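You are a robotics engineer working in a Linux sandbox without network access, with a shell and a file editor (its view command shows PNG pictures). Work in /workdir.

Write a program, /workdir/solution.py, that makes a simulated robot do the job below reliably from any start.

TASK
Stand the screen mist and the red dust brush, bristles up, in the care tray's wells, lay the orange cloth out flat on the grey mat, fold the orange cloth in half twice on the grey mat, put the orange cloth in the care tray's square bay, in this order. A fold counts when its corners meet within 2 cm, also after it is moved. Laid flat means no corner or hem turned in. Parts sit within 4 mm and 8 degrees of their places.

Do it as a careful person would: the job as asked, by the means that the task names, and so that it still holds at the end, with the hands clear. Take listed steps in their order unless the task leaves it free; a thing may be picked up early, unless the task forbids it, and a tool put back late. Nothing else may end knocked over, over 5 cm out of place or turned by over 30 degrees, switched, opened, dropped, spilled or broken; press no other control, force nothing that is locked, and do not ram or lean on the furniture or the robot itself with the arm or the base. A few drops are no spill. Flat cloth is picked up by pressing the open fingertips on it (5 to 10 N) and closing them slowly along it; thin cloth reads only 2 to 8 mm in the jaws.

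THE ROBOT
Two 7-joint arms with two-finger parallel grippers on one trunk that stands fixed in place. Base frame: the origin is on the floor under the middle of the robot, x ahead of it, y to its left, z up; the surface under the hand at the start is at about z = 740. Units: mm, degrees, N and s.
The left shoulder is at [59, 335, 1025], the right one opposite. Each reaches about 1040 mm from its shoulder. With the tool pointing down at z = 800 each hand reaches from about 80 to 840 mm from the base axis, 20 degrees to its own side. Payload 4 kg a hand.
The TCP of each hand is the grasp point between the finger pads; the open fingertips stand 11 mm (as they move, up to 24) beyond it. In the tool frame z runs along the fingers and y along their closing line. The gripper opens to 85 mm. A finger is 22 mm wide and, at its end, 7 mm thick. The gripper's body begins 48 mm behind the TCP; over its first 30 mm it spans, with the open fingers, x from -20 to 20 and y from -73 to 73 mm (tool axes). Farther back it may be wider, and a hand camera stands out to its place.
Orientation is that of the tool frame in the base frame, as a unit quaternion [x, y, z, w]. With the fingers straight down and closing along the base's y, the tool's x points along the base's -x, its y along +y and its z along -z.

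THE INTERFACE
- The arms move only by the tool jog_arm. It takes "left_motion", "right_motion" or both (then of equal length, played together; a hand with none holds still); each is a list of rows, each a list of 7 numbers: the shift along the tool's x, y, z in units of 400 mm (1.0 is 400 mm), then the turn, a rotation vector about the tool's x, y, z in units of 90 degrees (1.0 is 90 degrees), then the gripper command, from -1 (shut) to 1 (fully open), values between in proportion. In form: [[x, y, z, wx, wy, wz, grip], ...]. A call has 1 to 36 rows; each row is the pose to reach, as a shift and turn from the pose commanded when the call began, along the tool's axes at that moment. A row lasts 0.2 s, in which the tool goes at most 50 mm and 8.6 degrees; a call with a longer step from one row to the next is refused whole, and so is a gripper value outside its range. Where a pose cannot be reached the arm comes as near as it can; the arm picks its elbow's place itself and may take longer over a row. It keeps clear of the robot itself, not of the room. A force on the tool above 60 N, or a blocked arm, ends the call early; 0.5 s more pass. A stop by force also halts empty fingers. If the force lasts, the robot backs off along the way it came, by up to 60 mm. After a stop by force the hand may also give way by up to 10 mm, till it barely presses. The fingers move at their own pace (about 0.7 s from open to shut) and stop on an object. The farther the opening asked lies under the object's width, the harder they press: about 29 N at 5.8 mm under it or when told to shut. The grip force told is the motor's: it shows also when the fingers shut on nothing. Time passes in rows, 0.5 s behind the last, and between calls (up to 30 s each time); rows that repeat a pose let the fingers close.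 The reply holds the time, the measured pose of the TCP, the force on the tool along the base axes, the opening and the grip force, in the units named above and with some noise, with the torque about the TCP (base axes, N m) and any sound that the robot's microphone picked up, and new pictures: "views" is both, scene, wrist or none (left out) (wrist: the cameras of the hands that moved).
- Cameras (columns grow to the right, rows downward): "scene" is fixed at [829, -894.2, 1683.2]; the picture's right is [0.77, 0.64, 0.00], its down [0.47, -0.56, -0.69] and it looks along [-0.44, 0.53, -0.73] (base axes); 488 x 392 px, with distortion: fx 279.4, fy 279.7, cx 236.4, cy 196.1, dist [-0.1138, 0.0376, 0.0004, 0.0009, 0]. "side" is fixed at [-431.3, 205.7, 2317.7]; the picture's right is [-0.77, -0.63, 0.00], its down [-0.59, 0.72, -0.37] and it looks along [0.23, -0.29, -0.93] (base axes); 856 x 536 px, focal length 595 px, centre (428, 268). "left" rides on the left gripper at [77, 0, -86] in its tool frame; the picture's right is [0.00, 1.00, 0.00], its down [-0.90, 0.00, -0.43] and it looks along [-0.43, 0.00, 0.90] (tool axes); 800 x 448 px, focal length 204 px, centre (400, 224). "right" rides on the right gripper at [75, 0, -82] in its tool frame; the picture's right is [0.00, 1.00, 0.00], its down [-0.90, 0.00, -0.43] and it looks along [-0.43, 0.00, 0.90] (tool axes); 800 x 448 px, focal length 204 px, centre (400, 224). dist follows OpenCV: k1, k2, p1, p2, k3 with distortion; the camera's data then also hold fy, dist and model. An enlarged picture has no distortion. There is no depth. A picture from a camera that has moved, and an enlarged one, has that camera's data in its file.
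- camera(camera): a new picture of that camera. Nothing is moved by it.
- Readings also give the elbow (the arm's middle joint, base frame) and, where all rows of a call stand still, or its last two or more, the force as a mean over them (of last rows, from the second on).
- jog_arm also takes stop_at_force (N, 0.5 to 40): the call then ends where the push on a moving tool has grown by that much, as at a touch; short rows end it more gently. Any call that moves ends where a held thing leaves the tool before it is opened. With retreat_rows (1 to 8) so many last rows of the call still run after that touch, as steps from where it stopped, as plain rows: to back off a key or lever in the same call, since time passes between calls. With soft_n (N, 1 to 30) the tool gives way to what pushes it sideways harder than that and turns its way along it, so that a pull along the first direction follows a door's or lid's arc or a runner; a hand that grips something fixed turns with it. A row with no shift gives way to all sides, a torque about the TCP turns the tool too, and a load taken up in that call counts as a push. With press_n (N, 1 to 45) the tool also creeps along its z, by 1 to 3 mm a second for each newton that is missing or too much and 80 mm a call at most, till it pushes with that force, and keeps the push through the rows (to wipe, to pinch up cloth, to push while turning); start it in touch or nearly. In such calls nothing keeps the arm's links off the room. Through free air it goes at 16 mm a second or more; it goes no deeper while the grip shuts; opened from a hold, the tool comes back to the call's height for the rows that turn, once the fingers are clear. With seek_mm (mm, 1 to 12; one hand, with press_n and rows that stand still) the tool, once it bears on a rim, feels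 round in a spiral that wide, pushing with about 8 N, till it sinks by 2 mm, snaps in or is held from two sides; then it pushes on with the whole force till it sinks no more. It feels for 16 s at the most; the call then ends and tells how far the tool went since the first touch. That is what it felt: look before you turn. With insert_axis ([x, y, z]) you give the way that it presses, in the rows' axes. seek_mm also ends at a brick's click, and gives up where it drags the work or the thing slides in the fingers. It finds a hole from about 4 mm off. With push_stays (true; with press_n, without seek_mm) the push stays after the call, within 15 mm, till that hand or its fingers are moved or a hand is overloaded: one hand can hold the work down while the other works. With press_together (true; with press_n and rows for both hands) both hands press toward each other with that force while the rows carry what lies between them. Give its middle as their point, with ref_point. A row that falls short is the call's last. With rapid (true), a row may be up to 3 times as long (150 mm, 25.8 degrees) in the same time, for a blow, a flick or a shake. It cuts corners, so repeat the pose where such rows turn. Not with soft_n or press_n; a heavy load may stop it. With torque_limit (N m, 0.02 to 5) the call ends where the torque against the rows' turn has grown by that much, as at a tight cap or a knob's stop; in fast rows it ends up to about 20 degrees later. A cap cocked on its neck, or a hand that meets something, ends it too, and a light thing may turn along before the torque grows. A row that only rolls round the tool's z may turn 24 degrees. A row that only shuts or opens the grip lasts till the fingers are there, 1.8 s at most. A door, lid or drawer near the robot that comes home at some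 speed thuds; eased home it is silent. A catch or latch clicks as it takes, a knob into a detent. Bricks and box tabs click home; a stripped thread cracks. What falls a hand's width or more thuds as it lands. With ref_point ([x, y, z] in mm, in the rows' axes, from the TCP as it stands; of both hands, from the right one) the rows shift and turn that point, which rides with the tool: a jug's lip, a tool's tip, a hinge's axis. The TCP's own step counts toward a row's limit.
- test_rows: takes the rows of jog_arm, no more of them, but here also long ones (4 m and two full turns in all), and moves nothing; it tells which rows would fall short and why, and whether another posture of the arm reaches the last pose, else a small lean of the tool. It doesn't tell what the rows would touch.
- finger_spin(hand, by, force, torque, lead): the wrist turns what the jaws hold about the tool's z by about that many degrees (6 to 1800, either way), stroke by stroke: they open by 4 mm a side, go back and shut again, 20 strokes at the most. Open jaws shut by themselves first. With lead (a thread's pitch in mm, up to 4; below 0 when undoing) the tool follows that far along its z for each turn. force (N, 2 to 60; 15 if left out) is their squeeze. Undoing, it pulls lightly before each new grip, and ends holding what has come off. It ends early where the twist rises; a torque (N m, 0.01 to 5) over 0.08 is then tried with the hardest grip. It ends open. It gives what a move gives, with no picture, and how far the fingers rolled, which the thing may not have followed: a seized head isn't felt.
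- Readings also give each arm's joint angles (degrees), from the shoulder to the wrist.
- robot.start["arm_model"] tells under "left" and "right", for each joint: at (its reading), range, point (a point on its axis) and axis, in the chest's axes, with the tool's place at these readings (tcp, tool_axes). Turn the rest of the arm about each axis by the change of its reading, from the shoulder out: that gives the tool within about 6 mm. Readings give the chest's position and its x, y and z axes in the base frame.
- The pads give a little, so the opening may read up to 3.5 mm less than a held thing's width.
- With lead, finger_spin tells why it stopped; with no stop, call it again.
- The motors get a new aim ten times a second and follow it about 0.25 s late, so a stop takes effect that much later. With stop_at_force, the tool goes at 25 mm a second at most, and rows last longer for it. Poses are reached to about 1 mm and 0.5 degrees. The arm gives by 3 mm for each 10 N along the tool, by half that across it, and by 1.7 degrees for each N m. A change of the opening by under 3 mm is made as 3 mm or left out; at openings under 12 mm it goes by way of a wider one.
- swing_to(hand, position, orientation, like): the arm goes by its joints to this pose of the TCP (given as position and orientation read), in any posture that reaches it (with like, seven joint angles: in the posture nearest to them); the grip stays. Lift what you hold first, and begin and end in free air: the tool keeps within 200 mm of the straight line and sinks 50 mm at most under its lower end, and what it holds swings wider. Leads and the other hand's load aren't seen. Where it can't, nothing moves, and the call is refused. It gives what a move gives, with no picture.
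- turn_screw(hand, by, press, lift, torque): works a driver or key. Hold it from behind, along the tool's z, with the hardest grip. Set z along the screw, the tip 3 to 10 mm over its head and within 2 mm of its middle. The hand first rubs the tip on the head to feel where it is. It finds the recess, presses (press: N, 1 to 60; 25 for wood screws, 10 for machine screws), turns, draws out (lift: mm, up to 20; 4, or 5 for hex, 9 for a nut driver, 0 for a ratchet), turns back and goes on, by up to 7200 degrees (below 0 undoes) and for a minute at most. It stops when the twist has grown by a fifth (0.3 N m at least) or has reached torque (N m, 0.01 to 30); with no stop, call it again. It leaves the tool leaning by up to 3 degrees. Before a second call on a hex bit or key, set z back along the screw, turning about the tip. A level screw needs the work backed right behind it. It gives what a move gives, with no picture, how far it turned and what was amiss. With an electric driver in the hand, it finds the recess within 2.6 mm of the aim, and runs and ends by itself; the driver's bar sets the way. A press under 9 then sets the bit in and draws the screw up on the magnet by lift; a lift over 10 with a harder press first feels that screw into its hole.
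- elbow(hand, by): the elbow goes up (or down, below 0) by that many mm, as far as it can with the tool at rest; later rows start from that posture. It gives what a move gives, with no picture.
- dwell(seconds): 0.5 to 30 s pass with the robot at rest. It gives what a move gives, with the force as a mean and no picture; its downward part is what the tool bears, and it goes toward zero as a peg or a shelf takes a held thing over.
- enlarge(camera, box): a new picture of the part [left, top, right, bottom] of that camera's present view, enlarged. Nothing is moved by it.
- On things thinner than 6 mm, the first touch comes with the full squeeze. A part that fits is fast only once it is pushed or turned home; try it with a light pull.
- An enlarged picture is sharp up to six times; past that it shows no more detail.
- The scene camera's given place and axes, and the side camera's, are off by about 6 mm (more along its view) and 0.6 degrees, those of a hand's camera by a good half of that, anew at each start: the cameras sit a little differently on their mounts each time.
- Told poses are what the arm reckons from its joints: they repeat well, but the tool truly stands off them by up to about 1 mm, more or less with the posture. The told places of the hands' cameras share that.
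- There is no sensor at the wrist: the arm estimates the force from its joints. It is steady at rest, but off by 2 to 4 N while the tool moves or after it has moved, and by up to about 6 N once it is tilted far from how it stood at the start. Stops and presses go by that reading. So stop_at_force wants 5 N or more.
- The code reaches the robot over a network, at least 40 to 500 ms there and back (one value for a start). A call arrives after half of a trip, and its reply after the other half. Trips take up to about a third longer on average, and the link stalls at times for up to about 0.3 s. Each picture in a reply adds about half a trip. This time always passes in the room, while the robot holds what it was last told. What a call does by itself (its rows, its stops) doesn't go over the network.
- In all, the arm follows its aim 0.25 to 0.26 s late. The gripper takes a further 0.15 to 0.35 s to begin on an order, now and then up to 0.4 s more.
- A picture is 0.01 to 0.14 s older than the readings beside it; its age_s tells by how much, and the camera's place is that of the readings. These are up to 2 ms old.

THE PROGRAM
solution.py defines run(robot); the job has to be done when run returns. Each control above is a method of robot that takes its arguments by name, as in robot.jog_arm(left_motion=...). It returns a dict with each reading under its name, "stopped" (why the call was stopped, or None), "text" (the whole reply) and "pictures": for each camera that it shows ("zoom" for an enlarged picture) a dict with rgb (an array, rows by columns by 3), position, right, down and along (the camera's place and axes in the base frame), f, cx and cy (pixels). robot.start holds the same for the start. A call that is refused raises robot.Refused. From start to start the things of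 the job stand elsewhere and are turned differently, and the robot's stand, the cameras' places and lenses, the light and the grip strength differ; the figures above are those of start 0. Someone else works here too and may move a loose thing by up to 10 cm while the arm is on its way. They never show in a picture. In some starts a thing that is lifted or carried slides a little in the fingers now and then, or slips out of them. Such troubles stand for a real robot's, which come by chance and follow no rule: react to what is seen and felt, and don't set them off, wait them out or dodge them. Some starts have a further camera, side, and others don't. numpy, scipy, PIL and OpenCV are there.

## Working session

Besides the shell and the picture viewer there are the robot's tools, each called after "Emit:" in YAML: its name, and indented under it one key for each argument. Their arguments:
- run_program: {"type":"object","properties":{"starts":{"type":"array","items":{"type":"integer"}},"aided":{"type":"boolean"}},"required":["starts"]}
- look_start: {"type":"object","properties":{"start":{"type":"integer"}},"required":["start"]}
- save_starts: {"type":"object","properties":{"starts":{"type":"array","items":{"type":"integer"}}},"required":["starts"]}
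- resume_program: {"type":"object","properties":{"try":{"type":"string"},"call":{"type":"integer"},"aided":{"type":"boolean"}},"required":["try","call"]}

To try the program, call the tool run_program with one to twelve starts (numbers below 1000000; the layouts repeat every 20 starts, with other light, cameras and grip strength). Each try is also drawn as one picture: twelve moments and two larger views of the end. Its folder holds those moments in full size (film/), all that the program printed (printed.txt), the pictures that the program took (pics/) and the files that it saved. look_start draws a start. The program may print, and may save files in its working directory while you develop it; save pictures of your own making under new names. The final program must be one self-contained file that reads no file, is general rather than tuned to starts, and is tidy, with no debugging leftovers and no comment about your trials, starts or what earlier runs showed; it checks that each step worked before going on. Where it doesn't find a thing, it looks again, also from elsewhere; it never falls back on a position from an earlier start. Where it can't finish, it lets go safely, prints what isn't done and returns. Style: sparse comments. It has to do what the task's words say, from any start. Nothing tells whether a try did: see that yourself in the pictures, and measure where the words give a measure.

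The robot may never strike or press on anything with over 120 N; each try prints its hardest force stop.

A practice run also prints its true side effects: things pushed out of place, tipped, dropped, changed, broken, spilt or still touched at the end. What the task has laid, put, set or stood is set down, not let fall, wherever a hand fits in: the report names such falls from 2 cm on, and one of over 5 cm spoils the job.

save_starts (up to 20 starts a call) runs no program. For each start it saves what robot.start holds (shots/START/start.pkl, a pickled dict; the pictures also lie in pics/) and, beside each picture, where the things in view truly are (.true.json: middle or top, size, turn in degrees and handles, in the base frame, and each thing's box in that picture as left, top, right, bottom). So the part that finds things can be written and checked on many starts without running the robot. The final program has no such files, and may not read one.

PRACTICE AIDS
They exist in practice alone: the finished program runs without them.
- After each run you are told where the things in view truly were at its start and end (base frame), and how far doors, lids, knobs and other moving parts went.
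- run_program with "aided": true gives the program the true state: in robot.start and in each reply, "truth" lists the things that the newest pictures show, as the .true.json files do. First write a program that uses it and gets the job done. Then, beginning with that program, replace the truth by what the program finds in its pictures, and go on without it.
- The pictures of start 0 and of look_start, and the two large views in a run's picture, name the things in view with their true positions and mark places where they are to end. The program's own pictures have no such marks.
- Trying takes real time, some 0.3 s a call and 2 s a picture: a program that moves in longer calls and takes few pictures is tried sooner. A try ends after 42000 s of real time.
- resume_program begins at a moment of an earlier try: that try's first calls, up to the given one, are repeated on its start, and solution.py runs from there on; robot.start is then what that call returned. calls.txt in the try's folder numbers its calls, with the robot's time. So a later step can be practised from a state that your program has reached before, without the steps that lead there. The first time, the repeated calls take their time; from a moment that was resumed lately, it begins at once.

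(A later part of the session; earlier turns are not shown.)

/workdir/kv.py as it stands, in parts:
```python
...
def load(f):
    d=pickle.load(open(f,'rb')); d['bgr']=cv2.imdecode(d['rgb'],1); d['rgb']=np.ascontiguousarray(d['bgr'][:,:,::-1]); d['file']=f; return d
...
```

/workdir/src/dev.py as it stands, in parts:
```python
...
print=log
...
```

```bash
cd /workdir && cat src/shape.py src/const.py src/items.py src/rig.py
```

```text
def normal(v):
    return np.stack([-v[..., 1], v[..., 0]], -1)


def angle_from(u, v):
    """Counterclockwise, from 0 to 360."""
    return np.degrees(np.arctan2((normal(u) * v).sum(-1), (u * v).sum(-1))) % 360


def line_through(points):
    """Middle and direction of the line through the points, from first to last, and their largest miss."""
    middle = points.mean(0)
    way = np.linalg.svd(points - middle, full_matrices=False)[2][0]
    way *= np.sign(way @ (points[-1] - points[0]))
    return middle, way, float(np.abs((points - middle) @ normal(way)).max())


def crossing(p, u, q, v):
    return p + u * ((q - p) @ normal(v)) / (u @ normal(v))


class Corner:
    """A point of the outline with its two legs; doubt stays under 1 for a corner of the cloth that lies flat and free."""

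    def __init__(self, sight, index):
        legs = [line_through(sight.walk(index, way, 5, 28)) for way in (1, -1)]
        self.legs = [leg[1] for leg in legs]
        self.inward = unit(self.legs[0] + self.legs[1])
        angle = float(angle_from(*self.legs))
        self.tip = crossing(*legs[0][:2], *legs[1][:2]) if 50 < angle < 130 else sight.line[index]
        grid = np.array([(a, b) for a in range(4, 27, 2) for b in range(4, 27, 2) if a + b < 36])
        blunt = np.linalg.norm(sight.line - self.tip, axis=1).min()
        self.doubt = norm([(angle - 90) / 12, blunt / 8, max(leg[2] for leg in legs) / 4,
                           sight.roughness(self.tip + grid @ np.array(self.legs))])
        self.cost = min(self.doubt, 3)

    def near(self, places):
        return int(any(norm(self.tip - p[:2]) < 90 for p in places))

    def leg_to(self, xy):
        """Which leg points toward xy, and by how many degrees it misses."""
        off = [abs(wrap(heading(xy[:2] - self.tip) - heading(leg))) for leg in self.legs]
        return int(np.argmin(off)), min(off)


class Sight:
    """The cloth as the pictures show it: its outline on the bench and its corners."""

    def __init__(self, pics, chart, hidden=()):
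        self.chart = chart
        self.mask = largest(morph(np.all([chart.mask(pic, orange) for pic in pics], 0), cv2.MORPH_OPEN, 1))
        self.area = self.mask.sum() * chart.cell ** 2
        if self.area < 2000:
            raise GiveUp("the orange cloth was not found")
        self.open = self.area / CLOTH ** 2
        self.line = chart.outline(self.mask)
        self.shades = []
        for pic in pics:
            r, g, b = channels(chart.draw(pic), 1.3)
            hue = (r - b) / (r + b + 8)
            self.shades.append((np.log(r + g + 8), hue - np.median(hue[self.mask])))
        bend = angle_from(np.roll(self.line, -20, 0) - self.line, np.roll(self.line, 20, 0) - self.line)
        peaks = np.flatnonzero((bend == ndimage.minimum_filter1d(bend, 31, mode="wrap")) & (bend < 155))
        self.corners = [corner for corner in (Corner(self, i) for i in peaks) if not corner.near(hidden)]

    def walk(self, index, way, first, last):
        return self.line[(index + way * np.arange(first, last)) % len(self.line)]

    def roughness(self, points):
        """How unevenly the cloth is shaded at the points, in the best of the pictures."""
        seen = [[self.chart.read(image, points) for image in shade] for shade in self.shades]
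        return min(norm([light.std() / 0.09, hue.std() / 0.04, hue.mean() / 0.15]) for light, hue in seen)

    def covers(self, points):
        return self.chart.read(self.mask, points) > 0.5

    def side_cost(self, p, q):
        """How unlike a side of the cloth the line from p to q is."""
        off = (self.line - p) @ normal(unit(q - p))
        return abs(norm(q - p) - 290) / 45 + min(off.max(), -off.min()) / 25 if 170 < norm(q - p) < 335 else np.inf

    def pairs(self, spent):
        """Corners that may be neighbours, with a cost for each two; the one on the robot's left comes first."""
        found = [(self.side_cost(a.tip, b.tip) + (a.cost + b.cost) / 2 + (0, 0.7, 4)[a.near(spent) + b.near(spent)], a, b)
                 for a in self.corners for b in self.corners if a.tip[1] - b.tip[1] > 90]
        return sorted((item for item in found if item[0] < 9), key=lambda item: item[0])

    def tip_toward(self, way):
        return self.line[np.argmax(self.line @ way)]

    def box(self, near):
        """The rectangle round the cloth, and how far the cloth falls short of its worst corner."""
        frame = Frame.around(self.line, near)
        return frame, max(np.linalg.norm(self.line - p, axis=1).min() for p in frame.corners())


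def free_hem(a, b):
    """Whether both corners lie free, a side's length apart, and face each other."""
    return (max(a.doubt, b.doubt) < 1.4 and 235 < norm(a.tip - b.tip) < 320
            and max(a.leg_to(b.tip)[1], b.leg_to(a.tip)[1]) < 27 and a.leg_to(b.tip)[0] != b.leg_to(a.tip)[0])


BENCH_Z = 740.0
MAT_HALF = vec(190, 200)
TRAY_HALF = vec(131, 100)
RIM, FLOOR, DIVIDER, BAY = 30.0, 4.0, 68.0, -31.0
CLOTH = 298.0
SPANS = (51.0, 66.0, 80.0)
ROUNDS, ATTEMPTS = 24, 5


class GiveUp(Exception):
    pass


class Slipped(Exception):
    pass


class Placer(Eyes):
    """Stands the round things in their wells, with the left hand."""

    foot_in_hand = None

    def overview(self, turn):
        """A picture of the bench to the mat's left; each turn has another viewpoint."""
        u, v, height = ((-60, 310, 240), (-10, 200, 290), (-110, 400, 290), (20, 330, 330), (-60, 20, 300))[turn % 5]
        p = at(self.mat.world(u, v), self.z + height)
        self.rise(["left"], 150)
        self.go("left", p, self.reachable("left", p, self.mat.angle, 15), 85, hold=1)
        return self.picture("left")

    def see_tray(self):
        for turn in range(4):
            pic = self.overview(turn)
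            tray = find_tray(pic, self.mat.world(20, 290), self.z)
            if tray:
                self.tray = tray
                return pic
        raise GiveUp("the care tray was not found")

    def floor(self, xy):
        return self.z + FLOOR * (self.tray.outside(xy) < 0)

    def close_up(self, item, xy, tilt, opening, aside=0.0):
        """A picture from just over the place, a little to the camera's side of it."""
        p = at(xy[:2] + toward(tilt[0]) * 25 + toward(tilt[0] + 90) * aside, self.z + 130)
        self.go("left", p, self.lean_to_reach("left", p, tilt, spare=5), opening, hold=1)
        return self.picture("left", Pose(at(xy, self.z)).box(item.height, item.radius + 45))

    def any_pose(self, item, xy):
        """The pose of a thing that doesn't stand upright, from two sides."""
        pics = [self.close_up(item, xy, (0, 12), 85, aside) for aside in (-55, 55)]
        axes = [at(way, 0) for way in circle(8)]
        seeds = [item.fit(pics, Pose(at(xy, self.floor(xy) + item.radius) - axis * item.grip * 0.7, axis)) for axis in axes]
        seeds = sorted(seeds, key=lambda pose: -pose.match)[:3] + [Pose(at(xy, self.floor(xy) + 10))]
        return max((item.fit(pics, pose, 5) for pose in seeds), key=lambda pose: pose.match)

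    def locate(self, item, pic):
        for turn in range(1, 6):
            spots = item.spots(pic, self.z)
            poses = [item.fit([pic], Pose(at(xy, self.floor(xy)))) for xy in spots]
            best = max(poses, key=lambda pose: pose.match, default=None)
            if best and best.match > 0.5 and self.tray.outside(best.foot) > 0:
                return best
            for xy in spots[:2]:
                pose = self.any_pose(item, xy)
                if pose.match > 0.5:
                    return pose if pose.lean > 6 else Pose(pose.foot)
            pic = self.overview(turn)
        raise GiveUp(f"the {item.name} was not found")

    def place_pitch(self, item):
        tilt = self.level_tilt("left", [self.tray.world(item.well.place + vec(15, 0))], 0, 90)
        if tilt is None:
            raise GiveUp("the wells are out of reach")
        return max(tilt[1], 8.0)

    def grasp_pose(self, item, pose, others):
        """Where the hand takes the thing, with the open fingers clear of the others and of the tray."""
        pitch = max(self.place_pitch(item), pose.lean - 25) - pose.lean
        spot = pose.foot + pose.axis * item.grip
        options = []
        for yaw in (wrap(heading(pose.axis) + 45) - 45,) if pose.lean else (0, 30, -30, 60, -60, 90, -90):
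            tilt = vec(yaw, pitch, 0)
            p = spot + turn_of(tilt).apply([0, 0, 10 - tip_length(2 * item.radius)])
            p[2] += max(0.0, self.floor(spot) + 3 - (p + to_tip(tilt, 2 * item.radius))[2])
            fingers = Frame(spot, yaw, (13, item.radius + 16))
            room = [fingers.outside(xy) - 14 for xy in others]
            if spot[2] - 14 < self.z + RIM:
                room.append(np.abs(self.tray.outside(fingers.corners())).min())
            options.append((min(room + [14]) - abs(yaw) / 30 - 99 * (self.arms["left"].slack(p + UP * 30, tilt) < 3), p, tilt))
        return max(options, key=lambda option: option[0])[1:]

    def pick(self, item, pose, others):
        """Takes the thing and notes where its foot is in the tool's axes; tells whether the hand has it."""
        opening = 2 * item.radius + 18
        p, tilt = self.grasp_pose(item, pose, others)
        for _ in range(3 * (pose.lean == 0)):
            seen = item.fit([self.close_up(item, pose.foot, tilt, opening)], pose)
            moved, pose = norm(seen.foot - pose.foot), seen
            if pose.match < 0.5:
                return False
            p, tilt = self.grasp_pose(item, pose, others)
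            if moved < 10:
                break
        over = at(p, max(p[2] + 50, self.z + item.height + 32))
        self.go("left", over, tilt, opening)
        if not self.go("left", p, tilt, step=5, stop_at_force=9):
            return False
        seen = item.fit([self.picture("left", pose.box(item.height, item.radius + 15))], pose)
        log('AT GRIP', (seen.foot - pose.foot).round(1), round(seen.match, 2))
        if seen.match < 0.35 or norm(seen.foot - pose.foot) > 6:
            return False
        self.go("left", w=2 * item.radius - 8, hold=3)
        if not self.has(item):
            self.go("left", w=opening + 10, hold=2)
            return False
        self.foot_in_hand = self.rot("left").inv().apply(pose.foot - self.pos("left")) * vec(1, 0, 1)
        return True

    def has(self, item):
        return abs(self.width("left") - 2 * item.radius + 1) < 5.5

    def bring(self, item, foot, tilt, **kw):
        """Moves the foot of the held thing; tells whether it got there."""
        arrived = self.go("left", foot - turn_of(tilt).apply(self.foot_in_hand), tilt, **kw)
        if not self.has(item):
            raise Slipped
        return arrived

    def lower(self, item, foot, tilt):
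        """Lets the held thing down until it bears; tells by how much it stays over the place."""
        self.bring(item, foot - UP * 7, tilt, step=2.5, stop_at_force=7)
        return self.above(foot)

    def above(self, foot):
        return (self.pos("left") + self.rot("left").apply(self.foot_in_hand) - foot)[2]

    def release(self, item):
        self.go("left", w=2 * item.radius + 16, hold=2)
        self.go("left", self.pos("left") + UP * (item.height - item.grip + 30), step=20)

    def stand_on_mat(self, item, tilt):
        """Stands the held thing upright on the mat, to take it anew from there."""
        foot = at(self.mat.world(np.clip(600 - self.mat.middle[0], -120, 80), 120), self.z)
        self.bring(item, foot + UP * 48, tilt, step=30)
        self.bring(item, foot + UP * 14, tilt, step=15)
        self.lower(item, foot, tilt)
        self.release(item)

    def insert(self, item, tilt, height):
        """Carries the thing low over the tray, finds its well and lets it down in it; tells where that is, else None."""
        well, near = item.well, self.tray.world(item.well.place)
        self.bring(item, at(near - toward(tilt[0]) * 55, self.z + height), tilt, step=30, hold=1)
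        middle = well.find(self.picture("left", Pose(at(near, self.z + well.height)).box(0, 48)), near, self.z)
        if middle is None:
            return None
        seat = at(middle, self.z + FLOOR)
        self.bring(item, at(middle, self.z + RIM + 14), tilt, step=25)
        self.bring(item, at(middle, self.z + well.height + 8), tilt, step=8, hold=1)
        short = self.lower(item, seat, tilt)
        log('SHORT', round(short, 1))
        if short > 4:
            self.go("left", hold=2, press_n=12, seek_mm=6, insert_axis=self.rot("left").inv().apply(-UP).tolist())
            log('SOUGHT', round(self.above(seat), 1))
            if self.above(seat) > 8.5:
                self.bring(item, at(middle, self.z + RIM + 18), tilt, step=15)
                return None
        self.release(item)
        return middle

    def seated(self, item, near):
        """Whether the thing stands on the floor of its well."""
        pic = self.close_up(item, near, (0, 10), 85)
        pose = item.fit([pic], Pose(at(near, self.z + FLOOR)), sunk=item.well.height - FLOOR)
        log('SEATED', (pose.foot[:2] - near).round(1), round(pose.match, 2))
        return pose.match > 0.5 and norm(pose.foot[:2] - near) < 4

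    def stand_in_well(self, item, others):
        for _ in range(6):
            pic = self.see_tray()
            pose = self.locate(item, pic)
            log('LOCATED', pose.foot.round(1), round(pose.lean), round(pose.match, 2))
            well = self.tray.world(item.well.place)
            if norm(pose.foot[:2] - well) < 7 and pose.lean < 6 and pose.foot[2] < self.z + FLOOR + 5:
                return
            near = [other.fit([pic], Pose(at(xy, self.z))).foot[:2] for other in others for xy in other.spots(pic, self.z)[:1]]
            if not self.pick(item, pose, near):
                continue
            tilt = vec(0, self.tilt("left")[1] + pose.lean, 0)
            lane = Frame((pose.foot[:2] + well) / 2, heading(well - pose.foot[:2]), (norm(well - pose.foot[:2]) / 2, 0))
            height = 70 if pose.lean > 30 or any(lane.outside(xy) < 42 for xy in near) else 44
            try:
                self.go("left", self.pos("left") + UP * (self.z + height - min(pose.foot[2], self.z + 30)), step=15)
                if not self.has(item):
                    raise Slipped
                middle = self.insert(item, tilt, height) if pose.lean < 20 else None
                if middle is None:
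                    self.stand_on_mat(item, tilt)
                elif self.seated(item, middle):
                    return
            except Slipped:
                self.go("left", w=2 * item.radius + 16, hold=2)
        raise GiveUp(f"the {item.name} is not in its well")


class Eyes(Rig):
    """The rig with its hand cameras, calibrated on the mat."""

    def __init__(self, robot):
        super().__init__(robot)
        self.fixes = {h: np.zeros(6) for h in HANDS}
        self.z = BENCH_Z
        self.mat = self.tray = None

    def raw_picture(self, h):
        return self.call("camera", camera=h)["pictures"][h]

    def picture(self, h, points=None):
        """A picture of the hand's camera, enlarged to the points if there are any."""
        if points is None:
            return remounted(self.raw_picture(h), self.fixes[h])
        first = self.robot.start["pictures"][h]
        carry = self.rot(h) * Rotation.from_quat(self.robot.start[h + "_orientation"]).inv()
        camera = dict(first, **{k: carry.apply(np.array(first[k])) for k in ("right", "down", "along")})
        camera["position"] = self.pos(h) + carry.apply(first["position"] - self.robot.start[h + "_position"])
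        uv, size = project(camera, points), np.array(first["rgb"].shape[1::-1])
        low = np.clip(uv.min(0), 0, size - 40)
        box = np.r_[low, np.clip(uv.max(0), low + 40, size)].astype(int).tolist()
        return remounted(self.call("enlarge", camera=h, box=box)["pictures"]["zoom"], self.fixes[h])

    def rest_pose(self, h):
        return vec(470, 260 * SIDE[h], 1070), (0, 12)

    def lean_to_reach(self, h, p, tilt, spare=18.0):
        """The tilt, leaned away from the shoulder just enough to reach p without folding the wrist too far."""
        arm = self.arms[h]
        away = toward(heading(p - arm.shoulder))
        for extra in np.arange(0, 75, 2.0):
            turn = Rotation.from_rotvec(at((away[1], -away[0]), 0) * extra, degrees=True) * turn_of(tilt)
            fingers = turn.apply([0, 0, 1])
            wrist = p - fingers * arm.hand_length - arm.shoulder
            rise = np.degrees(np.arcsin(wrist[2] / norm(wrist)))
            bend = np.degrees(np.arccos(min(1.0, norm(wrist) / arm.length))) * 1.15
            lean = np.degrees(np.arctan2(fingers[:2] @ away, -fingers[2]))
            if arm.length - norm(wrist) > spare and rise - bend - lean < 15:
                break
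        leaned = tilt_of(turn)
        leaned[0] = tilt[0] + wrap(leaned[0] - tilt[0])
        return leaned

    def reachable(self, h, p, yaw, pitch=0.0, spare=18.0):
        return self.lean_to_reach(h, p, (yaw, pitch, 0), spare)

    def level_tilt(self, h, places, yaw, height=50):
        """Both fingertips level, and the hand pitched as far as it needs to reach the places; None if it can't."""
        for pitch in np.arange(0, 41, 2.0):
            if all(self.arms[h].slack(at(p, self.z + height) - to_tip((yaw, pitch)), (yaw, pitch)) > 9 for p in places):
                return vec(yaw, pitch, 0)
        return None

    def rise(self, hands, height=120):
        paths = {}
        for h in hands:
            p = at(self.pos(h), max(self.pos(h)[2], self.z + height))
            paths[h] = [(p, self.lean_to_reach(h, p, self.tilt(h)))]
        self.run(paths)

    def survey(self):
        """Brings both arms to their working posture, finds the mat and calibrates the cameras on it."""
        for h in HANDS:
            p, tilt = self.rest_pose(h)
            if not self.swing(h, p, tilt):
                self.go(h, p, self.tilt(h))
                self.swing(h, p + vec(40, 60 * SIDE[h], 40), tilt)
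        views = []
        for shift in (vec(0, 0, 0), vec(130, 0, 30), vec(30, 200, 60), vec(30, -200, 60)):
            self.run({h: [(self.rest_pose(h)[0] + shift, (0, 12), 85)] for h in HANDS})
            views += [(h, self.raw_picture(h)) for h in HANDS]
            self.mat = find_mat([pic for _, pic in views], self.z)
            if self.mat:
                break
        else:
            raise GiveUp("the grey mat was not found")
        for back, out, height, yaw, pitch in ((40, 200, 210, -70, 5), (90, 190, 190, 0, 35), (90, 150, 240, 60, 0)):
            paths = {}
            for h in HANDS:
                p = at(self.mat.world(-back, out * SIDE[h]), self.z + height)
                p[0] = max(p[0], 420 + 2 * pitch)
                paths[h] = [(p, self.reachable(h, p, yaw * SIDE[h], pitch))]
            self.run(paths, hold=1)
            views += [(h, self.raw_picture(h)) for h in HANDS]
        self.mat, self.z, self.fixes = fit_mounts(views, self.mat, self.z)
```

```bash
cd /workdir && cat src/base.py src/blog.py src/guard.py src/exp22.py src/dev.py story.py show.sh
```

```text
import cv2
import numpy as np
from scipy import ndimage, optimize
from scipy.spatial.transform import Rotation

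HANDS = ("left", "right")
SIDE = {"left": 1.0, "right": -1.0}
UP = np.array([0.0, 0.0, 1.0])


def vec(*a):
    return np.array(a, float)


def norm(v):
    return float(np.linalg.norm(v))


def unit(v):
    return np.asarray(v, float) / max(norm(v), 1e-9)


def at(xy, z):
    return vec(xy[0], xy[1], z)


def heading(v):
    return float(np.degrees(np.arctan2(v[1], v[0])))


def toward(angle):
    return vec(np.cos(np.radians(angle)), np.sin(np.radians(angle)))


def wrap(angle, period=360.0):
    return (angle + period / 2) % period - period / 2


def turn_of(tilt):
    """Tool rotation for (yaw, pitch, roll); all zero is fingers down with the camera on the far side."""
    yaw, pitch, roll = (tuple(tilt) + (0.0, 0.0))[:3]
    return Rotation.from_euler("ZXY", [yaw, roll, -pitch], degrees=True) * Rotation.from_euler("x", np.pi)


def tilt_of(rotation):
    yaw, roll, pitch = (rotation * Rotation.from_euler("x", np.pi)).as_euler("ZXY", degrees=True)
    return vec(yaw, -pitch, roll)


def tip_length(opening):
    """How far the fingertips stand beyond the TCP."""
    return np.sqrt(57 ** 2 - (opening / 2 - 6) ** 2) - 33


def to_tip(tilt, opening=0.0):
    """From the TCP to the lowest edge of the fingertips."""
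    x, _, z = turn_of(tilt).as_matrix().T
    return z * tip_length(opening) - x * 11 * np.clip(x[2] * 10, -1, 1)


class Arm:
    """Kinematics of one arm, from the model that the robot gives."""

    def __init__(self, start, hand):
        model = start["arm_model"][hand]
        chest, axes = np.array(start["chest position"]), np.array(start["chest axes"])
        self.zero = np.array(model["at"])
        self.range = np.array(model["range"])
        self.points = np.array(model["point"]) @ axes + chest
        self.axes = np.array(model["axis"]) @ axes
        self.tcp = np.array(model["tcp"]) @ axes + chest
        self.tool = (np.array(model["tool_axes"]) @ axes).T
        self.shoulder = self.points[1]
        self.length = norm(self.points[3] - self.points[1]) + norm(self.points[5] - self.points[3])
        self.hand_length = norm(self.tcp - self.points[5])
        self.home = vec(0, 25, 0, 90, 0, 65, 0)

    def forward(self, joints):
        p, tool = self.tcp, self.tool
        turns = Rotation.from_rotvec(self.axes * (joints - self.zero)[:, None], degrees=True).as_matrix()
        for point, turn in zip(self.points[::-1], turns[::-1]):
            p, tool = point + turn @ (p - point), turn @ tool
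        return p, tool

    def posture(self, p, tilt):
        """Joint angles near the home posture for a pose, and the miss in mm."""
        goal = turn_of(tilt).as_matrix()

        def miss(q):
            tcp, tool = self.forward(q)
            return np.r_[tcp - p, 200 * (tool - goal).ravel(), 0.02 * (q - self.home)]

        fit = optimize.least_squares(miss, self.home, bounds=(self.range[:, 0] + 2, self.range[:, 1] - 2), max_nfev=40)
        return fit.x, norm(fit.fun[:12])

    def slack(self, p, tilt):
        """How much farther the arm could stretch at this pose."""
        return self.length - norm(p - turn_of(tilt).apply([0, 0, self.hand_length]) - self.shoulder)


class Rig:
    """Moves the hands to poses in the base frame and keeps the newest readings."""

    def __init__(self, robot):
        self.robot = robot
        self.now = dict(robot.start)
        self.arms = {h: Arm(robot.start, h) for h in HANDS}
        self.opening = {h: 0.0 if self.now[h + "_grip_force"] > 5 else min(85.0, self.width(h)) for h in HANDS}

    def call(self, name, **kw):
        reply = getattr(self.robot, name)(**kw)
        self.now.update(reply)
        return reply

    def pos(self, h):
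        return np.array(self.now[h + "_position"], float)

    def rot(self, h):
        return Rotation.from_quat(self.now[h + "_orientation"])

    def tilt(self, h):
        yaw, pitch, roll = tilt_of(self.rot(h))
        return vec(wrap(yaw + 45 * SIDE[h]) - 45 * SIDE[h], pitch, roll)

    def width(self, h):
        return self.now[h + "_grip_width"]

    def force(self, h):
        return np.array(self.now[h + "_contact_force"], float)

    def swing(self, h, p, tilt):
        joints, _ = self.arms[h].posture(p, tilt)
        try:
            self.call("swing_to", hand=h, position=p.tolist(), orientation=turn_of(tilt).as_quat().tolist(),
                      like=joints.tolist())
        except self.robot.Refused:
            return False
        return norm(self.pos(h) - p) < 20

    def plan(self, paths, step, turn):
        """Cuts paths of (position, tilt, opening) into rows that the hands play together; None keeps a value."""
        last = {h: (self.pos(h), self.tilt(h), self.opening[h]) for h in paths}
        out = {h: [] for h in paths}
        for i in range(max(len(path) for path in paths.values())):
            goal, count = {}, 1
            for h, path in paths.items():
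                p, tilt, w = (tuple(path[min(i, len(path) - 1)]) + (None, None))[:3]
                p = last[h][0] if p is None else p
                tilt = last[h][1] if tilt is None else np.r_[tilt, 0, 0][:3]
                goal[h] = (p, tilt, last[h][2] if w is None else w)
                change = np.abs(tilt - last[h][1])
                count = max(count, norm(p - last[h][0]) / step, (np.hypot(*change[:2]) + change[2]) / turn)
            shares = np.linspace(0, 1, int(np.ceil(count)) + 1)[1:]
            for h in paths:
                (p0, t0, _), (p1, t1, w) = last[h], goal[h]
                out[h] += [(p0 + (p1 - p0) * s, t0 + (t1 - t0) * s, w) for s in shares]
            last = goal
        return out

    def run(self, paths, step=48.0, turn=8.2, hold=0, **kw):
        """Plays the paths; tells whether every hand got to the end of its own."""
        plan = {h: rows + rows[-1:] * hold for h, rows in self.plan(paths, step, turn).items()}
        for i in range(0, len(next(iter(plan.values()))), 36):
            motions = {}
            for h, rows in plan.items():
                p0, back = self.pos(h), self.rot(h).inv()
                motions[h + "_motion"] = [np.r_[back.apply(p - p0) / 400,
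                                                (back * turn_of(tilt)).as_rotvec(degrees=True) / 90,
                                                np.clip(w / 42.5 - 1, -1, 1)].tolist()
                                          for p, tilt, w in rows[i:i + 36]]
            try:
                reply = self.call("jog_arm", **motions, **kw)
            except self.robot.Refused:
                return False
            arrived = not reply["stopped"]
            for h, rows in plan.items():
                p, tilt, self.opening[h] = rows[i:i + 36][-1]
                off = np.degrees((self.rot(h).inv() * turn_of(tilt)).magnitude())
                arrived &= "press_n" in kw or (norm(self.pos(h) - p) < 8 and off < 4)
            if not arrived:
                return False
        return True

    def go(self, h, p=None, tilt=None, w=None, **kw):
        return self.run({h: [(p, tilt, w)]}, **kw)

def _wrap(cls,name,before=None):
    f=getattr(cls,name)
    def wrapped(self,*a,**k):
        if before: before(self,*a,**k)
        r=f(self,*a,**k); log('>>',name,r if isinstance(r,(bool,type(None))) else round(r,2) if isinstance(r,float) else '')
        return r
    setattr(cls,name,wrapped)
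def _pb(self,pinches,**k):
    for h,p in pinches.items(): log('   PINCH',h,'start',ints(p.start),'out',int(heading(p.out)),'span',p.span,'share',p.share,'tilt',ints(p.tilt))
_wrap(Hands,'pinch',_pb)
for n in('lay_flat','turn_over','open_up','lay_away','trail','smooth','stretch'): _wrap(Cloth,n)
for n in('fold_once','fold_again','stow','left_behind'): _wrap(Folder,n)
_wrap(Hands,'recover'); _wrap(Folder,'fetch'); _wrap(Cloth,'spread')
_look=Hands.look
CAP=[1e9]
def _lk(self):
    if self.now["time_s"]>CAP[0]: raise GiveUp('cap')
    s=_look(self); t=thing(self); sq,gap=s.box(self.mat.angle)
    log('OPEN %d/%d'%(100*s.open,100*t['lies_open'] if t else 0),'box',ints(self.mat.local(sq.middle)),int(sq.angle),np.round(sq.half,1).tolist(),'gap %.1f fill %.3f'%(gap,s.area/4/sq.half.prod()))
    return s
Hands.look=_lk
def corners_now(g):
    t=thing(g); return np.array(t['own_corners']) if t else np.zeros((4,3))
def spread4(g):
    c=corners_now(g); return int(max(norm(a-b) for a in c for b in c))
def pairs2(g):
    c=corners_now(g); return min(([int(norm(c[a]-c[b])),int(norm(c[d]-c[e]))] for a,b,d,e in((0,1,2,3),(0,3,1,2))),key=max)
def top(g,bay):
    p=at(bay.middle-vec(60,0),g.z+260); g.go('left',p,g.reachable('left',p,0),85)
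    g.picture('left',lift_to(Frame(bay.middle,0,(120,120)).corners(),g.z))
def WATCH(g): pass
def ticket():
    try:
        n=int(open('/workdir/tmp/counter').read()); open('/workdir/tmp/counter','w').write(str(n+1)); return n
    except Exception as e:
        log('NOCOUNTER',e); return 0
def close(g,h,p,r=45):
    g.picture(h,lift_to(Frame(p,0,(r,r)).corners(),g.z))
_see=Placer.see_tray
def _st(self):
    if self.now['time_s']>CAP[0]: raise GiveUp('cap')
    r=_see(self); log('TRAY',self.tray.middle.round(1),round(self.tray.angle,1)); return r
Placer.see_tray=_st
def tips(g,h,r=42):
    p=g.tip(h); c=Frame(p[:2],0,(r,r*0.8)).corners()
    g.picture(h,np.vstack([lift_to(c,g.z),lift_to(c,p[2]+10)]))

_run=run
def run(robot):
    try: _run(robot)
    except Exception:
        import traceback; log('CRASH',traceback.format_exc())

def run(robot):
    g=Folder(robot); g.survey(); CAP[0]=420
    g.go('right',*g.rest_pose('right'))
    try:
        WHAT[0]=MIST.name; g.stand_in_well(MIST,[BRUSH]); log('MIST DONE')
        WHAT[0]=BRUSH.name; g.stand_in_well(BRUSH,[MIST]); log('BRUSH DONE')
        WHAT[0]='orange cloth'
        g.fold_and_stow(); log('ALL DONE')
    except GiveUp as e: log('GIVEUP',e)

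import time as _time, pickle as _pickle
T0=_time.time()
def log(*a):
    with open('log.txt','a') as f: f.write(' '.join(str(x) for x in a)+'\n')
print=log
def thing(g,name='orange cloth'):
    for t in g.now.get('truth') or []:
        if t['name'] == name:
            return t
def ints(v): return np.round(np.array(v,float)).astype(int).tolist()
_N=[0]; WHAT=['orange cloth']
_call=Rig.call
def _logged(self,name,**kw):
    import sys
    f=sys._getframe(1); st=[]
    while f and len(st)<8:
        st.append(f.f_code.co_name); f=f.f_back
    st=[s for s in st if s not in('run','go','picture','raw_picture','<listcomp>','<dictcomp>','<module>','_run_code','_run_module_as_main','wrapped')] or ['run']
    try:
        r=_call(self,name,**kw)
    except self.robot.Refused as e:
        log('   REFUSED',name,'/'.join(st[:2]),e); raise
    _N[0]+=1
    s=f"#{_N[0]} {r.get('time_s')}s/{_time.time()-T0:.0f} {name[:4]} {'<'.join(st[:2])}"
    if name not in('camera','enlarge'):
        for h in HANDS:
            if h+'_motion' in kw or kw.get('hand')==h:
                s+=f" | {h[0]} {ints(self.pos(h))} {ints(self.tilt(h))} w{self.width(h)} F{ints(self.force(h))}"
                if 'press_n' in kw and h+'_ft_torque' in self.now: s+=' T%.2f r%.1f'%(self.rot(h).inv().apply(self.now[h+'_ft_torque'])[0],self.tilt(h)[2])
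    t=thing(self,WHAT[0])
    if t and 'own_corners' not in t: s+=f" I{ints(t['centre'])} t{t['tilt']}"
    elif t and (name!='jog_arm' or getattr(self,'mat',None) is not None): s+=f" C{ints(t['own_corners'])} {t['lies_open']}"
    if r.get('stopped'): s+=' STOP '+r['stopped'][:70]
    for l in r.get('text','').split('\n'):
        if 'reach' in l or 'sound' in l or 'heard' in l: s+=' !! '+l[:150]
    log(s.replace(', ',','))
    for c,pic in (r.get('pictures') or {}).items():
        h=kw.get('camera',c)
        d=dict(pic); d['rgb']=cv2.imencode('.png',pic['rgb'][:,:,::-1])[1]; d['hand']=h
        d['fix']=getattr(self,'fixes',{}).get(h); d['z']=getattr(self,'z',740)
        m=getattr(self,'mat',None); d['mat']=None if m is None else (m.middle,m.angle,m.half)
        d['now']={k:v for k,v in self.now.items() if k not in('pictures','text')}
        _pickle.dump(d,open(f"k{_N[0]:03d}_{st[0]}_{h[0]}.pkl",'wb'))
    return r
Rig.call=_logged

_LP=[[496.5, 220.5, 982.7], [423.0, 181.3, 1081.8], [492.5, 230.8, 1057.7], [421.0, 185.7, 1076.3], [485.5, 396.7, 1055.6], [537.0, 272.3, 976.4], [422.7, 181.4, 1084.9], [482.7, 249.8, 1027.5], [474.1, 265.2, 1056.4], [541.6, 315.7, 978.0], [489.2, 355.9, 1081.4], [511.3, 363.3, 1003.5], [493.0, 328.9, 1016.8], [483.8, 247.8, 1065.2], [469.6, 272.5, 1011.9], [501.0, 319.5, 1053.9], [517.4, 165.9, 1002.7], [485.1, 245.6, 1035.5], [482.4, 250.6, 1047.6], [525.1, 509.6, 1039.6]]
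def start_index(robot):
    return int(np.argmin(np.linalg.norm(np.array(_LP)-np.array(robot.start['left_position']),axis=1)))
import sys,re,glob
run=sys.argv[1]
for d in sorted(glob.glob(f'runs/{run}_start*'),key=lambda f:int(f.split('start')[1])):
    if len(sys.argv)>2 and d.split('start')[1] not in sys.argv[2:]: continue
    out=[];pend=[];n=0
    for l in open(d+'/log.txt'):
        l=l.strip()
        m=re.match(r'#(\d+)',l)
        if m: n=m[1]
        if l.startswith('VAR'): out.append(l)
        elif l.startswith('PINCH'): w=l.split(); pend.append(w[1][0]+str(int(float(l.split('span')[1].split()[0]))))
        elif l.startswith('>> pinch'): out.append('/'.join(pend)+('+' if 'True' in l else '-')+f'@{n}'); pend=[]
        elif l.startswith('>>'):
            w=l.split()
            if w[1] in('trail','lay_away','recover','smooth'): out.append(w[1].upper())
            elif w[1]=='stretch': out.append('<'+w[2]+'>')
            elif w[-1]!='None': out.append(f'[{w[1]} {w[-1][0] if len(w)>2 else ""}]')
        elif '!!' in l: out.append('!'+n+'('+re.sub(r'.*\(row \d+: ','',l.split('!!')[1])[:22]+')')
        elif 'STOP' in l and 'held thing' not in l and 'stretch' not in l: out.append('STOP'+n)
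        elif not m and re.match('(?!TRAY|LOCATED|AT GRIP|SEATED)[A-Z]{3}',l): out.append(l.split(' box')[0].replace('OPEN ','o')[:60])
    print(d.split('start')[1]+':',' '.join(out))
cd /workdir; date; R=$(ls runs | tail -1); echo $R; cut -c1-230 runs/$R/log.txt | tail -n +${1:-3} | grep -vE 'enla|came'; python3 kv.py ${2:-3} ${3:-560} "$R/k*tips*.pkl" "$R/k*look_r.pkl" "$R/k*run_?.pkl" "$R/k*bay_?.pkl"
```

```bash
cd /workdir && python3 story.py 052 | cut -c1-1100; python3 - <<'E'
import json,glob
for s in (1,14):
    f=glob.glob(f'/workdir/shots/{s}/pics/*scene*.true.json')
    if f:
        d=json.load(open(f[0])); 
        print([ (t.get('name'),t.get('centre') or t.get('top'),t.get('size')) for t in (d if isinstance(d,list) else d.get('things',[]))][:12])
E
```

```text
60: STOP30 SHORT -0.4 MIST DONE STOP49 SHORT -0.3 BRUSH DONE o21/27 r51+@62 TRAIL o35/37 l51+@71 <269.92> LAY_AWAY o60/63 r51+@83 <281.27> LAY_AWAY [turn_over ] [open_up ] o81/84 l51/r51+@96 <277.62> o85/90 o87/91 o90/94 SMOOTH o90/94 o91/95 SMOOTH l51/r51+@140 <282.34> RECOVER o32/41 l51/r51-@159 o30/38 l66/r66+@167 <236.0> LAY_AWAY o23/27 o23/27 [turn_over ] o25/28 r51+@187 TRAIL GIVEUP cap
61: STOP30 SHORT -0.2 MIST DONE STOP49 SHORT -0.2 BRUSH DONE o20/23 r51+@62 TRAIL o37/39 l51+@71 <308.52> LAY_AWAY o55/56 r51+@83 <247.37> LAY_AWAY [turn_over ] [open_up ] o71/75 l51/r51+@96 <281.23> o87/91 o96/99 o97/100 SMOOTH [spread ] l46/r46+@127 [fold_once T] o48/51 CHECK [ 1.9 -1.2] 5.9 pairs [1, 5] spread 300 [fold_again F] o45/48 CHECK [-6.9  4.9] 17.7 pairs [5, 3] spread 294 <147.3> [left_behind 0] [fold_again T] o23/27 CHECK [-1.7 -1.8] 8.5 pairs [3, 14] spread 17 l52+@174 [left_behind 0] [stow T] BAY [ 2.2 -1.7] 9.8 [-1, -6] spread 31 [[71, -60, 2], [54, - ALL DONE
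62: STOP30 SHORT -0.1 MIST DONE STOP49 SHORT 0.2 BRUSH DONE o23/26 r51+@62 TRAIL o49/52 l51+@71 <326.08> LAY_AWAY o50/53 r51+@83 <240.94> LAY_AWAY [turn_over ] [open_up ] o75/79 l51/r51+@96 <279.74> o89/92 o95/100 o96/100 SMOOTH [spread ] l46/r46+@127 [fold_once T] o48/51 CHECK [-1.5  1.8] 5.4 pairs [4, 1] spread 299 [fold_again F] o44/47 CHECK [-11.1   5.5] 19.6 pairs [7, 2] spread 290 o44/47 l51/r51+@156 <313.71> LAY_AWAY o57/59 r51+@168 <300.32> LAY_AWAY [turn_over ] o34/36 l51/r51+@181 <214.65> LAY_AWAY o65/67 [turn_over ] o66/69 l51/r51+@198 <268.99> o74/79 l51/r51+@214 <251.45> LAY_AWAY GIVEUP cap
63: STOP30 SHORT -0.1 MIST DONE STOP49 SHORT -0.1 BRUSH DONE o19/22 r51+@62 TRAIL o34/36 l51+@71 <238.8> LAY_AWAY o42/45 r51+@83 <234.07> LAY_AWAY [turn_over ] [open_up ] o38/42 l51/r51+@96 <319.33> LAY_AWAY o37/39 o37/39 [turn_over ] o37/40 l51/r51+@115 <238.96> LAY_AWAY o82/84 [turn_over ] o86/88 l51/r51-@134 o77/80 l66/r66+@142 <305.85> LAY_AWAY o68/68 [turn_over ] o68/70 l51/r51+@159 <273.26> LAY_AWAY o80/82 [turn_over ] o82/85 l51/r51+@176 <267.42> LAY_AWAY o84/84 [turn_over ] o84/87 l51/r51+@193 <280.48> STOP197 o93/95 o98/100 o98/100 SMOOTH [spread ] l46/r46+@224 [fold_once T] GIVEUP cap
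64: STOP30 SHORT -0.3 MIST DONE STOP49 SHORT -0.3 BRUSH DONE o20/22 r51+@62 TRAIL o36/37 l51+@71 <213.79> LAY_AWAY o35/39 r51+@83 <281.92> LAY_AWAY [turn_over ] [open_up ] o32/34 l51/r51+@96 <316.79> LAY_AWAY o45/47 r51+@108 <235.55> LAY_AWAY [turn_over ] o68/70 l51/r51+@121 <243.57> LAY_AWAY o71/73 [turn_over ] o72/75 l51/r51+@138 <251.79> o71/75 l51/r51+@154 <245.56> LAY_AWAY o74/76 [turn_over ] o74/76 l51/r51+@171 <273.29> o79/82 o84/86 o84/87 SMOOTH o84/87 o84/88 SMOOTH l51/r51+@215 <289.32> o88/90 GIVEUP cap
65: STOP30 SHORT -0.5 MIST DONE STOP49 SHORT -0.0 BRUSH DONE o20/23 r51+@62 TRAIL o30/32 l51+@71 <210.74> LAY_AWAY o27/30 o27/30 [turn_over ] [open_up ] o29/32 r51+@91 TRAIL o32/36 l51+@100 <223.64> LAY_AWAY o40/42 o40/42 [turn_over ] [open_up ] o40/43 l51/r51+@119 <239.97> LAY_AWAY o58/60 r51+@131 <234.43> LAY_AWAY [turn_over ] o69/72 l51/r51+@144 <239.88> LAY_AWAY o71/74 [turn_over ] o72/77 l51/r51+@161 <263.18> o74/79 l51/r51-@179 o69/73 l66/r66+@187 <235.65> LAY_AWAY o62/63 [turn_over ] o65/69 l51/r51+@204 <280.15> GIVEUP cap
66: STOP30 SHORT -0.5 MIST DONE STOP49 SHORT -0.2 BRUSH DONE o22/24 r51+@62 TRAIL o29/31 l51+@71 <270.83> LAY_AWAY o58/60 r51+@83 <283.0> LAY_AWAY [turn_over ] [open_up ] o62/65 l51/r51+@96 <287.99> LAY_AWAY o71/73 [turn_over ] o73/76 l51/r51+@113 <275.91> o87/91 o91/95 o91/96 SMOOTH o96/100 o98/100 SMOOTH [spread ] l46/r46+@158 [fold_once T] o48/51 CHECK [-1.6  0.8] 4.7 pairs [1, 1] spread 299 [fold_again F] o42/45 CHECK [-15.7   2.7] 24.3 pairs [6, 13] spread 286 o42/45 l51/r51+@187 <309.25> LAY_AWAY o61/62 [turn_over ] o63/67 l51/r51+@204 <272.9> GIVEUP cap
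67: STOP30 SHORT -0.2 MIST DONE STOP49 SHORT -0.3 BRUSH DONE o27/28 r51+@62 TRAIL o30/32 l51+@71 <198.54> LAY_AWAY o57/59 [turn_over ] [open_up ] o59/60 l51/r51+@88 <272.36> LAY_AWAY o75/75 [turn_over ] o75/78 l51/r51+@105 <269.28> LAY_AWAY o81/83 [turn_over ] o81/84 l51/r51+@122 <281.94> o90/96 o96/100 o97/100 SMOOTH [spread ] l46/r46+@153 [fold_once T] o49/53 CHECK [1.1 0.3] 5.0 pairs [13, 5] spread 301 [fold_again F] o43/46 CHECK [-7.   2.6] 24.0 pairs [33, 2] spread 295 o43/46 l51/r51+@182 <303.65> LAY_AWAY GIVEUP cap
68: STOP30 SHORT -0.1 MIST DONE STOP49 SHORT -0.0 BRUSH DONE o22/24 r51+@62 TRAIL o32/33 l51+@71 <265.69> LAY_AWAY o36/40 o36/40 [turn_over ] [open_up ] o37/40 l51/r51+@90 <207.97> LAY_AWAY o66/68 [turn_over ] o67/70 l51/r51+@107 <266.71> LAY_AWAY o73/75 [turn_over ] o75/79 l51/r51+@124 <256.06> LAY_AWAY o72/74 [turn_over ] o72/76 l51/r51+@141 <270.06> o82/86 o85/89 o86/91 SMOOTH o86/90 o88/91 SMOOTH l51/r51+@185 <283.66> LAY_AWAY o86/87 [turn_over ] o85/89 l51/r51+@202 <277.44> o88/94 o87/92 o90/93 SMOOTH GIVEUP cap
69: STOP30 SHORT 4.3 STOP31 SOUGHT 4.5 MIST DONE STOP50 SHORT 10.8 STOP51 SOUGHT -1.1 BRUSH DONE o20/25 r51+@64 TRAIL o38/40 l51+@73 <296.27> LAY_AWAY o37/39 r51+@85 <258.27> LAY_AWAY [turn_over ] [open_up ] o78/82 l51/r51+@98 <267.25> LAY_AWAY o75/77 [turn_over ] o74/77 l51/r51+@115 <274.9> o93/99 o97/100 o97/100 SMOOTH [spread ] l46/r46+@146 [fold_once T] o48/51 CHECK [ 0.9 -1. ] 4.7 pairs [1, 1] spread 300 <142.18> [left_behind 0] [fold_again T] o28/31 CHECK [51.4 30. ] 54.3 pairs [34, 7] spread 128 o28/31 r51+@179 TRAIL o34/38 l51+@188 <304.47> LAY_AWAY o43/45 r51+@200 <241.83> LAY_AWAY [turn_over ] [open_up ] o75/78 l51/r51+@213 <277.28> GIVEUP cap
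70: STOP30 SHORT -0.2 MIST DONE STOP49 SHORT -0.3 BRUSH DONE o19/24 r51+@62 TRAIL o36/37 o36/37 o36/37 o36/37 [open_up ] o35/39 l51/r51+@82 <217.7> LAY_AWAY o43/45 r51+@94 <248.22> LAY_AWAY [turn_over ] o63/66 l51/r51+@107 <241.08> LAY_AWAY o80/81 [turn_over ] o82/85 l51/r51+@124 <273.84> o80/84 o83/88 o90/95 SMOOTH o90/95 o92/97 SMOOTH l51/r51+@168 <266.2> LAY_AWAY o82/86 [turn_over ] o83/88 l51/r51+@185 <281.58> o91/94 o93/98 o94/99 SMOOTH o96/100 o97/100 SMOOTH [spread ] l46/r46+@230 [fold_once T] GIVEUP cap
74: STOP30 SHORT 0.3 MIST DONE STOP49 SHORT -0.0 BRUSH DONE o19/22 r51+@62 TRAIL o29/31 l51+@71 <324.91> LAY_AWAY o46/49 r51+@83 <229.62> LAY_AWAY [turn_over ] [open_up ] o76/80 l51/r51+@96 <278.02> LAY_AWAY o81/85 [turn_over ] o82/86 l51/r51+@113 <279.81> o90/96 o98/100 o98/100 SMOOTH [spread ] l46/r46+@144 [fold_once T] o49/52 CHECK [ 5.8 -0.5] 17.1 pairs [4, 5] spread 303 <141.49> [left_behind 0] [fold_again T] o31/33 CHECK [28.7 50.9] 43.4 pairs [23, 98] spread 150 o31/33 r51+@177 TRAIL o46/47 l51+@186 <364.63> LAY_AWAY GIVEUP cap
[('screen mist', [346.0, 287.0, 785.0], [38.0, 38.0, 91.0]), ('red dust brush', [365.0, 223.0, 768.0], [26.0, 25.0, 56.0]), ('orange cloth', [401.0, -263.0, 764.0], None), ('grey mat', [518.0, 5.0, 740.0], [400.0, 380.0]), ("care tray's square bay", [507.0, 315.0, 744.0], [190.0, 190.0]), ('white charging lead', [617.0, -360.0, 742.0], None), ('care tray', [538.0, 315.0, 755.0], [200.0, 262.0, 30.0]), ('small flat plug', [716.0, -334.0, 744.0], [12.0, 8.0, 42.0]), ('wide plug', [717.0, -386.0, 744.0], [16.0, 9.0, 44.0]), ('black charging lead', [618.0, -484.0, 742.0], None)]
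[('screen mist', [552.0, 348.0, 785.0], [38.0, 38.0, 91.0]), ('red dust brush', [557.0, 263.0, 768.0], [26.0, 25.0, 56.0]), ('orange cloth', [627.0, -288.0, 766.0], None), ('grey mat', [718.0, 5.0, 740.0], [400.0, 380.0]), ("care tray's square bay", [707.0, 315.0, 744.0], [190.0, 190.0]), ('care tray', [738.0, 315.0, 755.0], [200.0, 262.0, 30.0])]
```

```bash
cd /workdir && ls runs/052_start61 | grep -v '^k' ; cat runs/052_start61/printed.txt | head; cat src/bench.py | sed -n 1,80p; grep -n "class Frame" -A32 src/vis.py; grep -n "class Chart" -A36 src/vis.py
```

```text
calls.txt
film
film.png
log.txt
pics
printed.txt
solution.py


def find_mat(pics, z):
    """The wide plain grey patch within the green bench."""
    chart = Chart(vec(650, 0), vec(500, 750), z, 3.0)
    bench = sum(chart.mask(pic, green).astype(int) for pic in pics)
    plain = sum(chart.mask(pic, grey).astype(int) for pic in pics)
    inside = hull_of(morph(bench > 0, cv2.MORPH_OPEN, 4))
    patch = inside & (plain > 0) & (bench == 0)
    room = ndimage.distance_transform_edt(morph(patch, cv2.MORPH_CLOSE, 1)) * chart.cell
    if room.max() < 115:
        return None
    seed = chart.xy[np.unravel_index(room.argmax(), room.shape)]
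    worth = np.where(bench > 0, -2.0, patch * 1.0)
    across = np.linspace(-1, 1, 41)
    ring = np.vstack([np.c_[across, across * 0 + s] for s in (-1, 1)] + [np.c_[across * 0 + s, across] for s in (-1, 1)])
    shifts = np.moveaxis(np.mgrid[-90:91:5, -90:91:5], 0, -1).reshape(-1, 1, 2)
    best = (-np.inf, None)
    for angle in range(-44, 46, 2):
        frame = Frame(seed, angle, MAT_HALF)
        fit = (chart.read(worth, frame.world(ring * (MAT_HALF - 7)) + shifts)
               + chart.read(bench > 0, frame.world(ring * (MAT_HALF + 7)) + shifts)).mean(1)
        if fit.max() > best[0]:
            best = (fit.max(), Frame(seed + shifts[fit.argmax(), 0], angle, MAT_HALF))
    return best[1] if best[0] > 0.7 else None


def mat_edge(pic, mat, z, reach):
    """Points on the level z where the picture turns from the mat's grey to the bench's green."""
    tone, is_grey, is_green = warmth(pic["rgb"]), grey(pic["rgb"]) * 1.0, green(pic["rgb"]) * 1.0
    steps = np.arange(-reach, reach + 0.1, 0.25)
    points = []
    for axis in (0, 1):
        for sign in (-1, 1):
            for along in np.linspace(-0.85, 0.85, 30) * mat.half[1 - axis]:
                uv = np.full((len(steps), 2), along)
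                uv[:, axis] = sign * (mat.half[axis] + steps)
                line = lift_to(mat.world(uv), z)
                values = sample(pic, tone, line)
                if np.isnan(values).any() or sample(pic, is_grey, line[:12]).min() < 0.9 \
                        or sample(pic, is_green, line[-12:]).min() < 0.9:
                    continue
                share = np.clip((values - values[-12:].mean()) / (values[:12].mean() - values[-12:].mean()), 0, 1)
                if np.abs(share - 0.5).mean() > 0.3:
                    points.append(line[min(int(round(share.sum() - 0.5)), len(line) - 1)])
    return np.array(points).reshape(-1, 3)


def fit_mounts(views, mat, z):
    """Refines the mat, the bench's height and both hand cameras' mounts from views of the mat's edge."""
    x = np.r_[mat.middle, mat.angle, mat.half, z, np.zeros(12)]
    prior = np.r_[np.full(3, 1e3), 5, 5, 8, np.tile([3, 3, 3, 0.4, 0.4, 0.4], 2)]
    start = x.copy()

    def unpack(x):
        return Frame(x[:2], x[2], x[3:5]), x[5], {"left": x[6:12], "right": x[12:]}

    def axes_of(pic):
        return np.array([pic["right"], pic["down"], pic["along"]])

    for reach in (16, 9):
        mat, z, fixes = unpack(x)
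        seen = []
        for hand, raw in views:
            pic = remounted(raw, fixes[hand])
            seen.append((hand, raw, (mat_edge(pic, mat, z, reach) - pic["position"]) @ axes_of(pic).T))

        def miss(x):
            mat, z, fixes = unpack(x)
            out = [(x - start) / prior]
            for hand, raw, local in seen:
                pic = remounted(raw, fixes[hand])
                d = local @ axes_of(pic)
                out.append(mat.outside(pic["position"] + d * (z - pic["position"][2]) / d[:, 2:]) / 2.0)
            return np.concatenate(out)

        x = optimize.least_squares(miss, x, loss="soft_l1", f_scale=0.5, x_scale=np.minimum(prior, 3)).x
    return unpack(x)
111:class Frame:
112-    """A place and heading on the bench, with half a length and half a width."""
113-
114-    def __init__(self, middle, angle, half=(0.0, 0.0)):
115-        self.middle, self.angle, self.half = np.array(middle[:2], float), float(angle), np.array(half, float)
116-        self.axes = np.array([toward(angle), toward(angle + 90)])
117-
118-    @classmethod
119-    def around(cls, points, near=0.0):
120-        box = cv2.boxPoints(cv2.minAreaRect(np.asarray(points, np.float32))).astype(float)
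121-        frame = cls(box.mean(0), near + wrap(heading(box[1] - box[0]) - near, 90))
122-        frame.half = np.abs(frame.local(box)).mean(0)
123-        return frame
124-
125-    def world(self, *uv):
126-        return self.middle + np.asarray(uv[0] if len(uv) == 1 else uv, float) @ self.axes
127-
128-    def local(self, xy):
129-        return (np.asarray(xy, float)[..., :2] - self.middle) @ self.axes.T
130-
131-    def outside(self, xy):
132-        return (np.abs(self.local(xy)) - self.half).max(-1)
133-
134-    def corners(self, margin=0.0):
135-        return self.world(np.array([[-1, -1], [1, -1], [1, 1], [-1, 1]]) * (self.half + margin))
79:class Chart:
80-    """A grid on a level; rows run along x, columns along y."""
81-
82-    def __init__(self, middle, half, z, cell=1.0):
83-        self.cell, self.z = cell, z
84-        self.origin = np.asarray(middle[:2], float) - half
85-        self.shape = tuple((2 * np.asarray(half) / cell).astype(int) + 1)
86-        self.xy = self.origin + np.moveaxis(np.indices(self.shape), 0, -1) * cell
87-
88-    def draw(self, pic, image=None, z=None):
89-        uv = project(pic, lift_to(self.xy, self.z if z is None else z)).clip(-9, 9999).astype(np.float32) - 0.5
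90-        return cv2.remap(pic["rgb"] if image is None else image, uv[..., 0], uv[..., 1], cv2.INTER_LINEAR)
91-
92-    def mask(self, pic, test, z=None):
93-        return self.draw(pic, test(pic["rgb"]).astype(np.float32), z) > 0.5
94-
95-    def read(self, image, xy):
96-        cells = np.moveaxis((np.asarray(xy, float) - self.origin) / self.cell, -1, 0)
97-        return ndimage.map_coordinates(image.astype(np.float32), cells.reshape(2, -1), order=1).reshape(cells.shape[1:])
98-
99-    def outline(self, mask):
100-        """The border of the mask as points 1 mm apart, counterclockwise."""
101-        found, _ = cv2.findContours(mask.astype(np.uint8), cv2.RETR_EXTERNAL, cv2.CHAIN_APPROX_NONE)
102-        line = self.origin + max(found, key=len)[:, 0, ::-1] * self.cell
103-        if cv2.contourArea(line.astype(np.float32), True) < 0:
104-            line = line[::-1]
105-        line = ndimage.gaussian_filter1d(line, 1.0 / self.cell, axis=0, mode="wrap")
106-        line = np.vstack([line, line[:1]])
107-        run = np.r_[0, np.cumsum(np.linalg.norm(np.diff(line, axis=0), axis=1))]
108-        return np.stack([np.interp(np.arange(0, run[-1]), run, line[:, k]) for k in (0, 1)], 1)
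109-
110-
111-class Frame:
112-    """A place and heading on the bench, with half a length and half a width."""
113-
114-    def __init__(self, middle, angle, half=(0.0, 0.0)):
115-        self.middle, self.angle, self.half = np.array(middle[:2], float), float(angle), np.array(half, float)
```

```bash
cd /workdir && python3 - <<'E'
import glob,pickle,numpy as np
for d in sorted(glob.glob('runs/05[0-2]_start*'))+sorted(glob.glob('runs/04[0-9]_start*')):
    fs=sorted(glob.glob(d+'/k*.pkl'))
    if len(fs)<10: continue
    seen={}
    for f in fs:
        t=pickle.load(open(f,'rb'))['now'].get('truth') or []
        for x in t:
            if x['name'] in('grey mat','care tray'):
                seen.setdefault(x['name'],[]).append(x.get('centre') or x.get('top'))
    mv={k:np.ptp(np.array(v),axis=0).max() for k,v in seen.items()}
    if max(mv.values(),default=0)>2: print(d,mv)
print('done')
E
```

```text
runs/043_start4 {'grey mat': np.float64(0.0), 'care tray': np.float64(5.0)}
done
```

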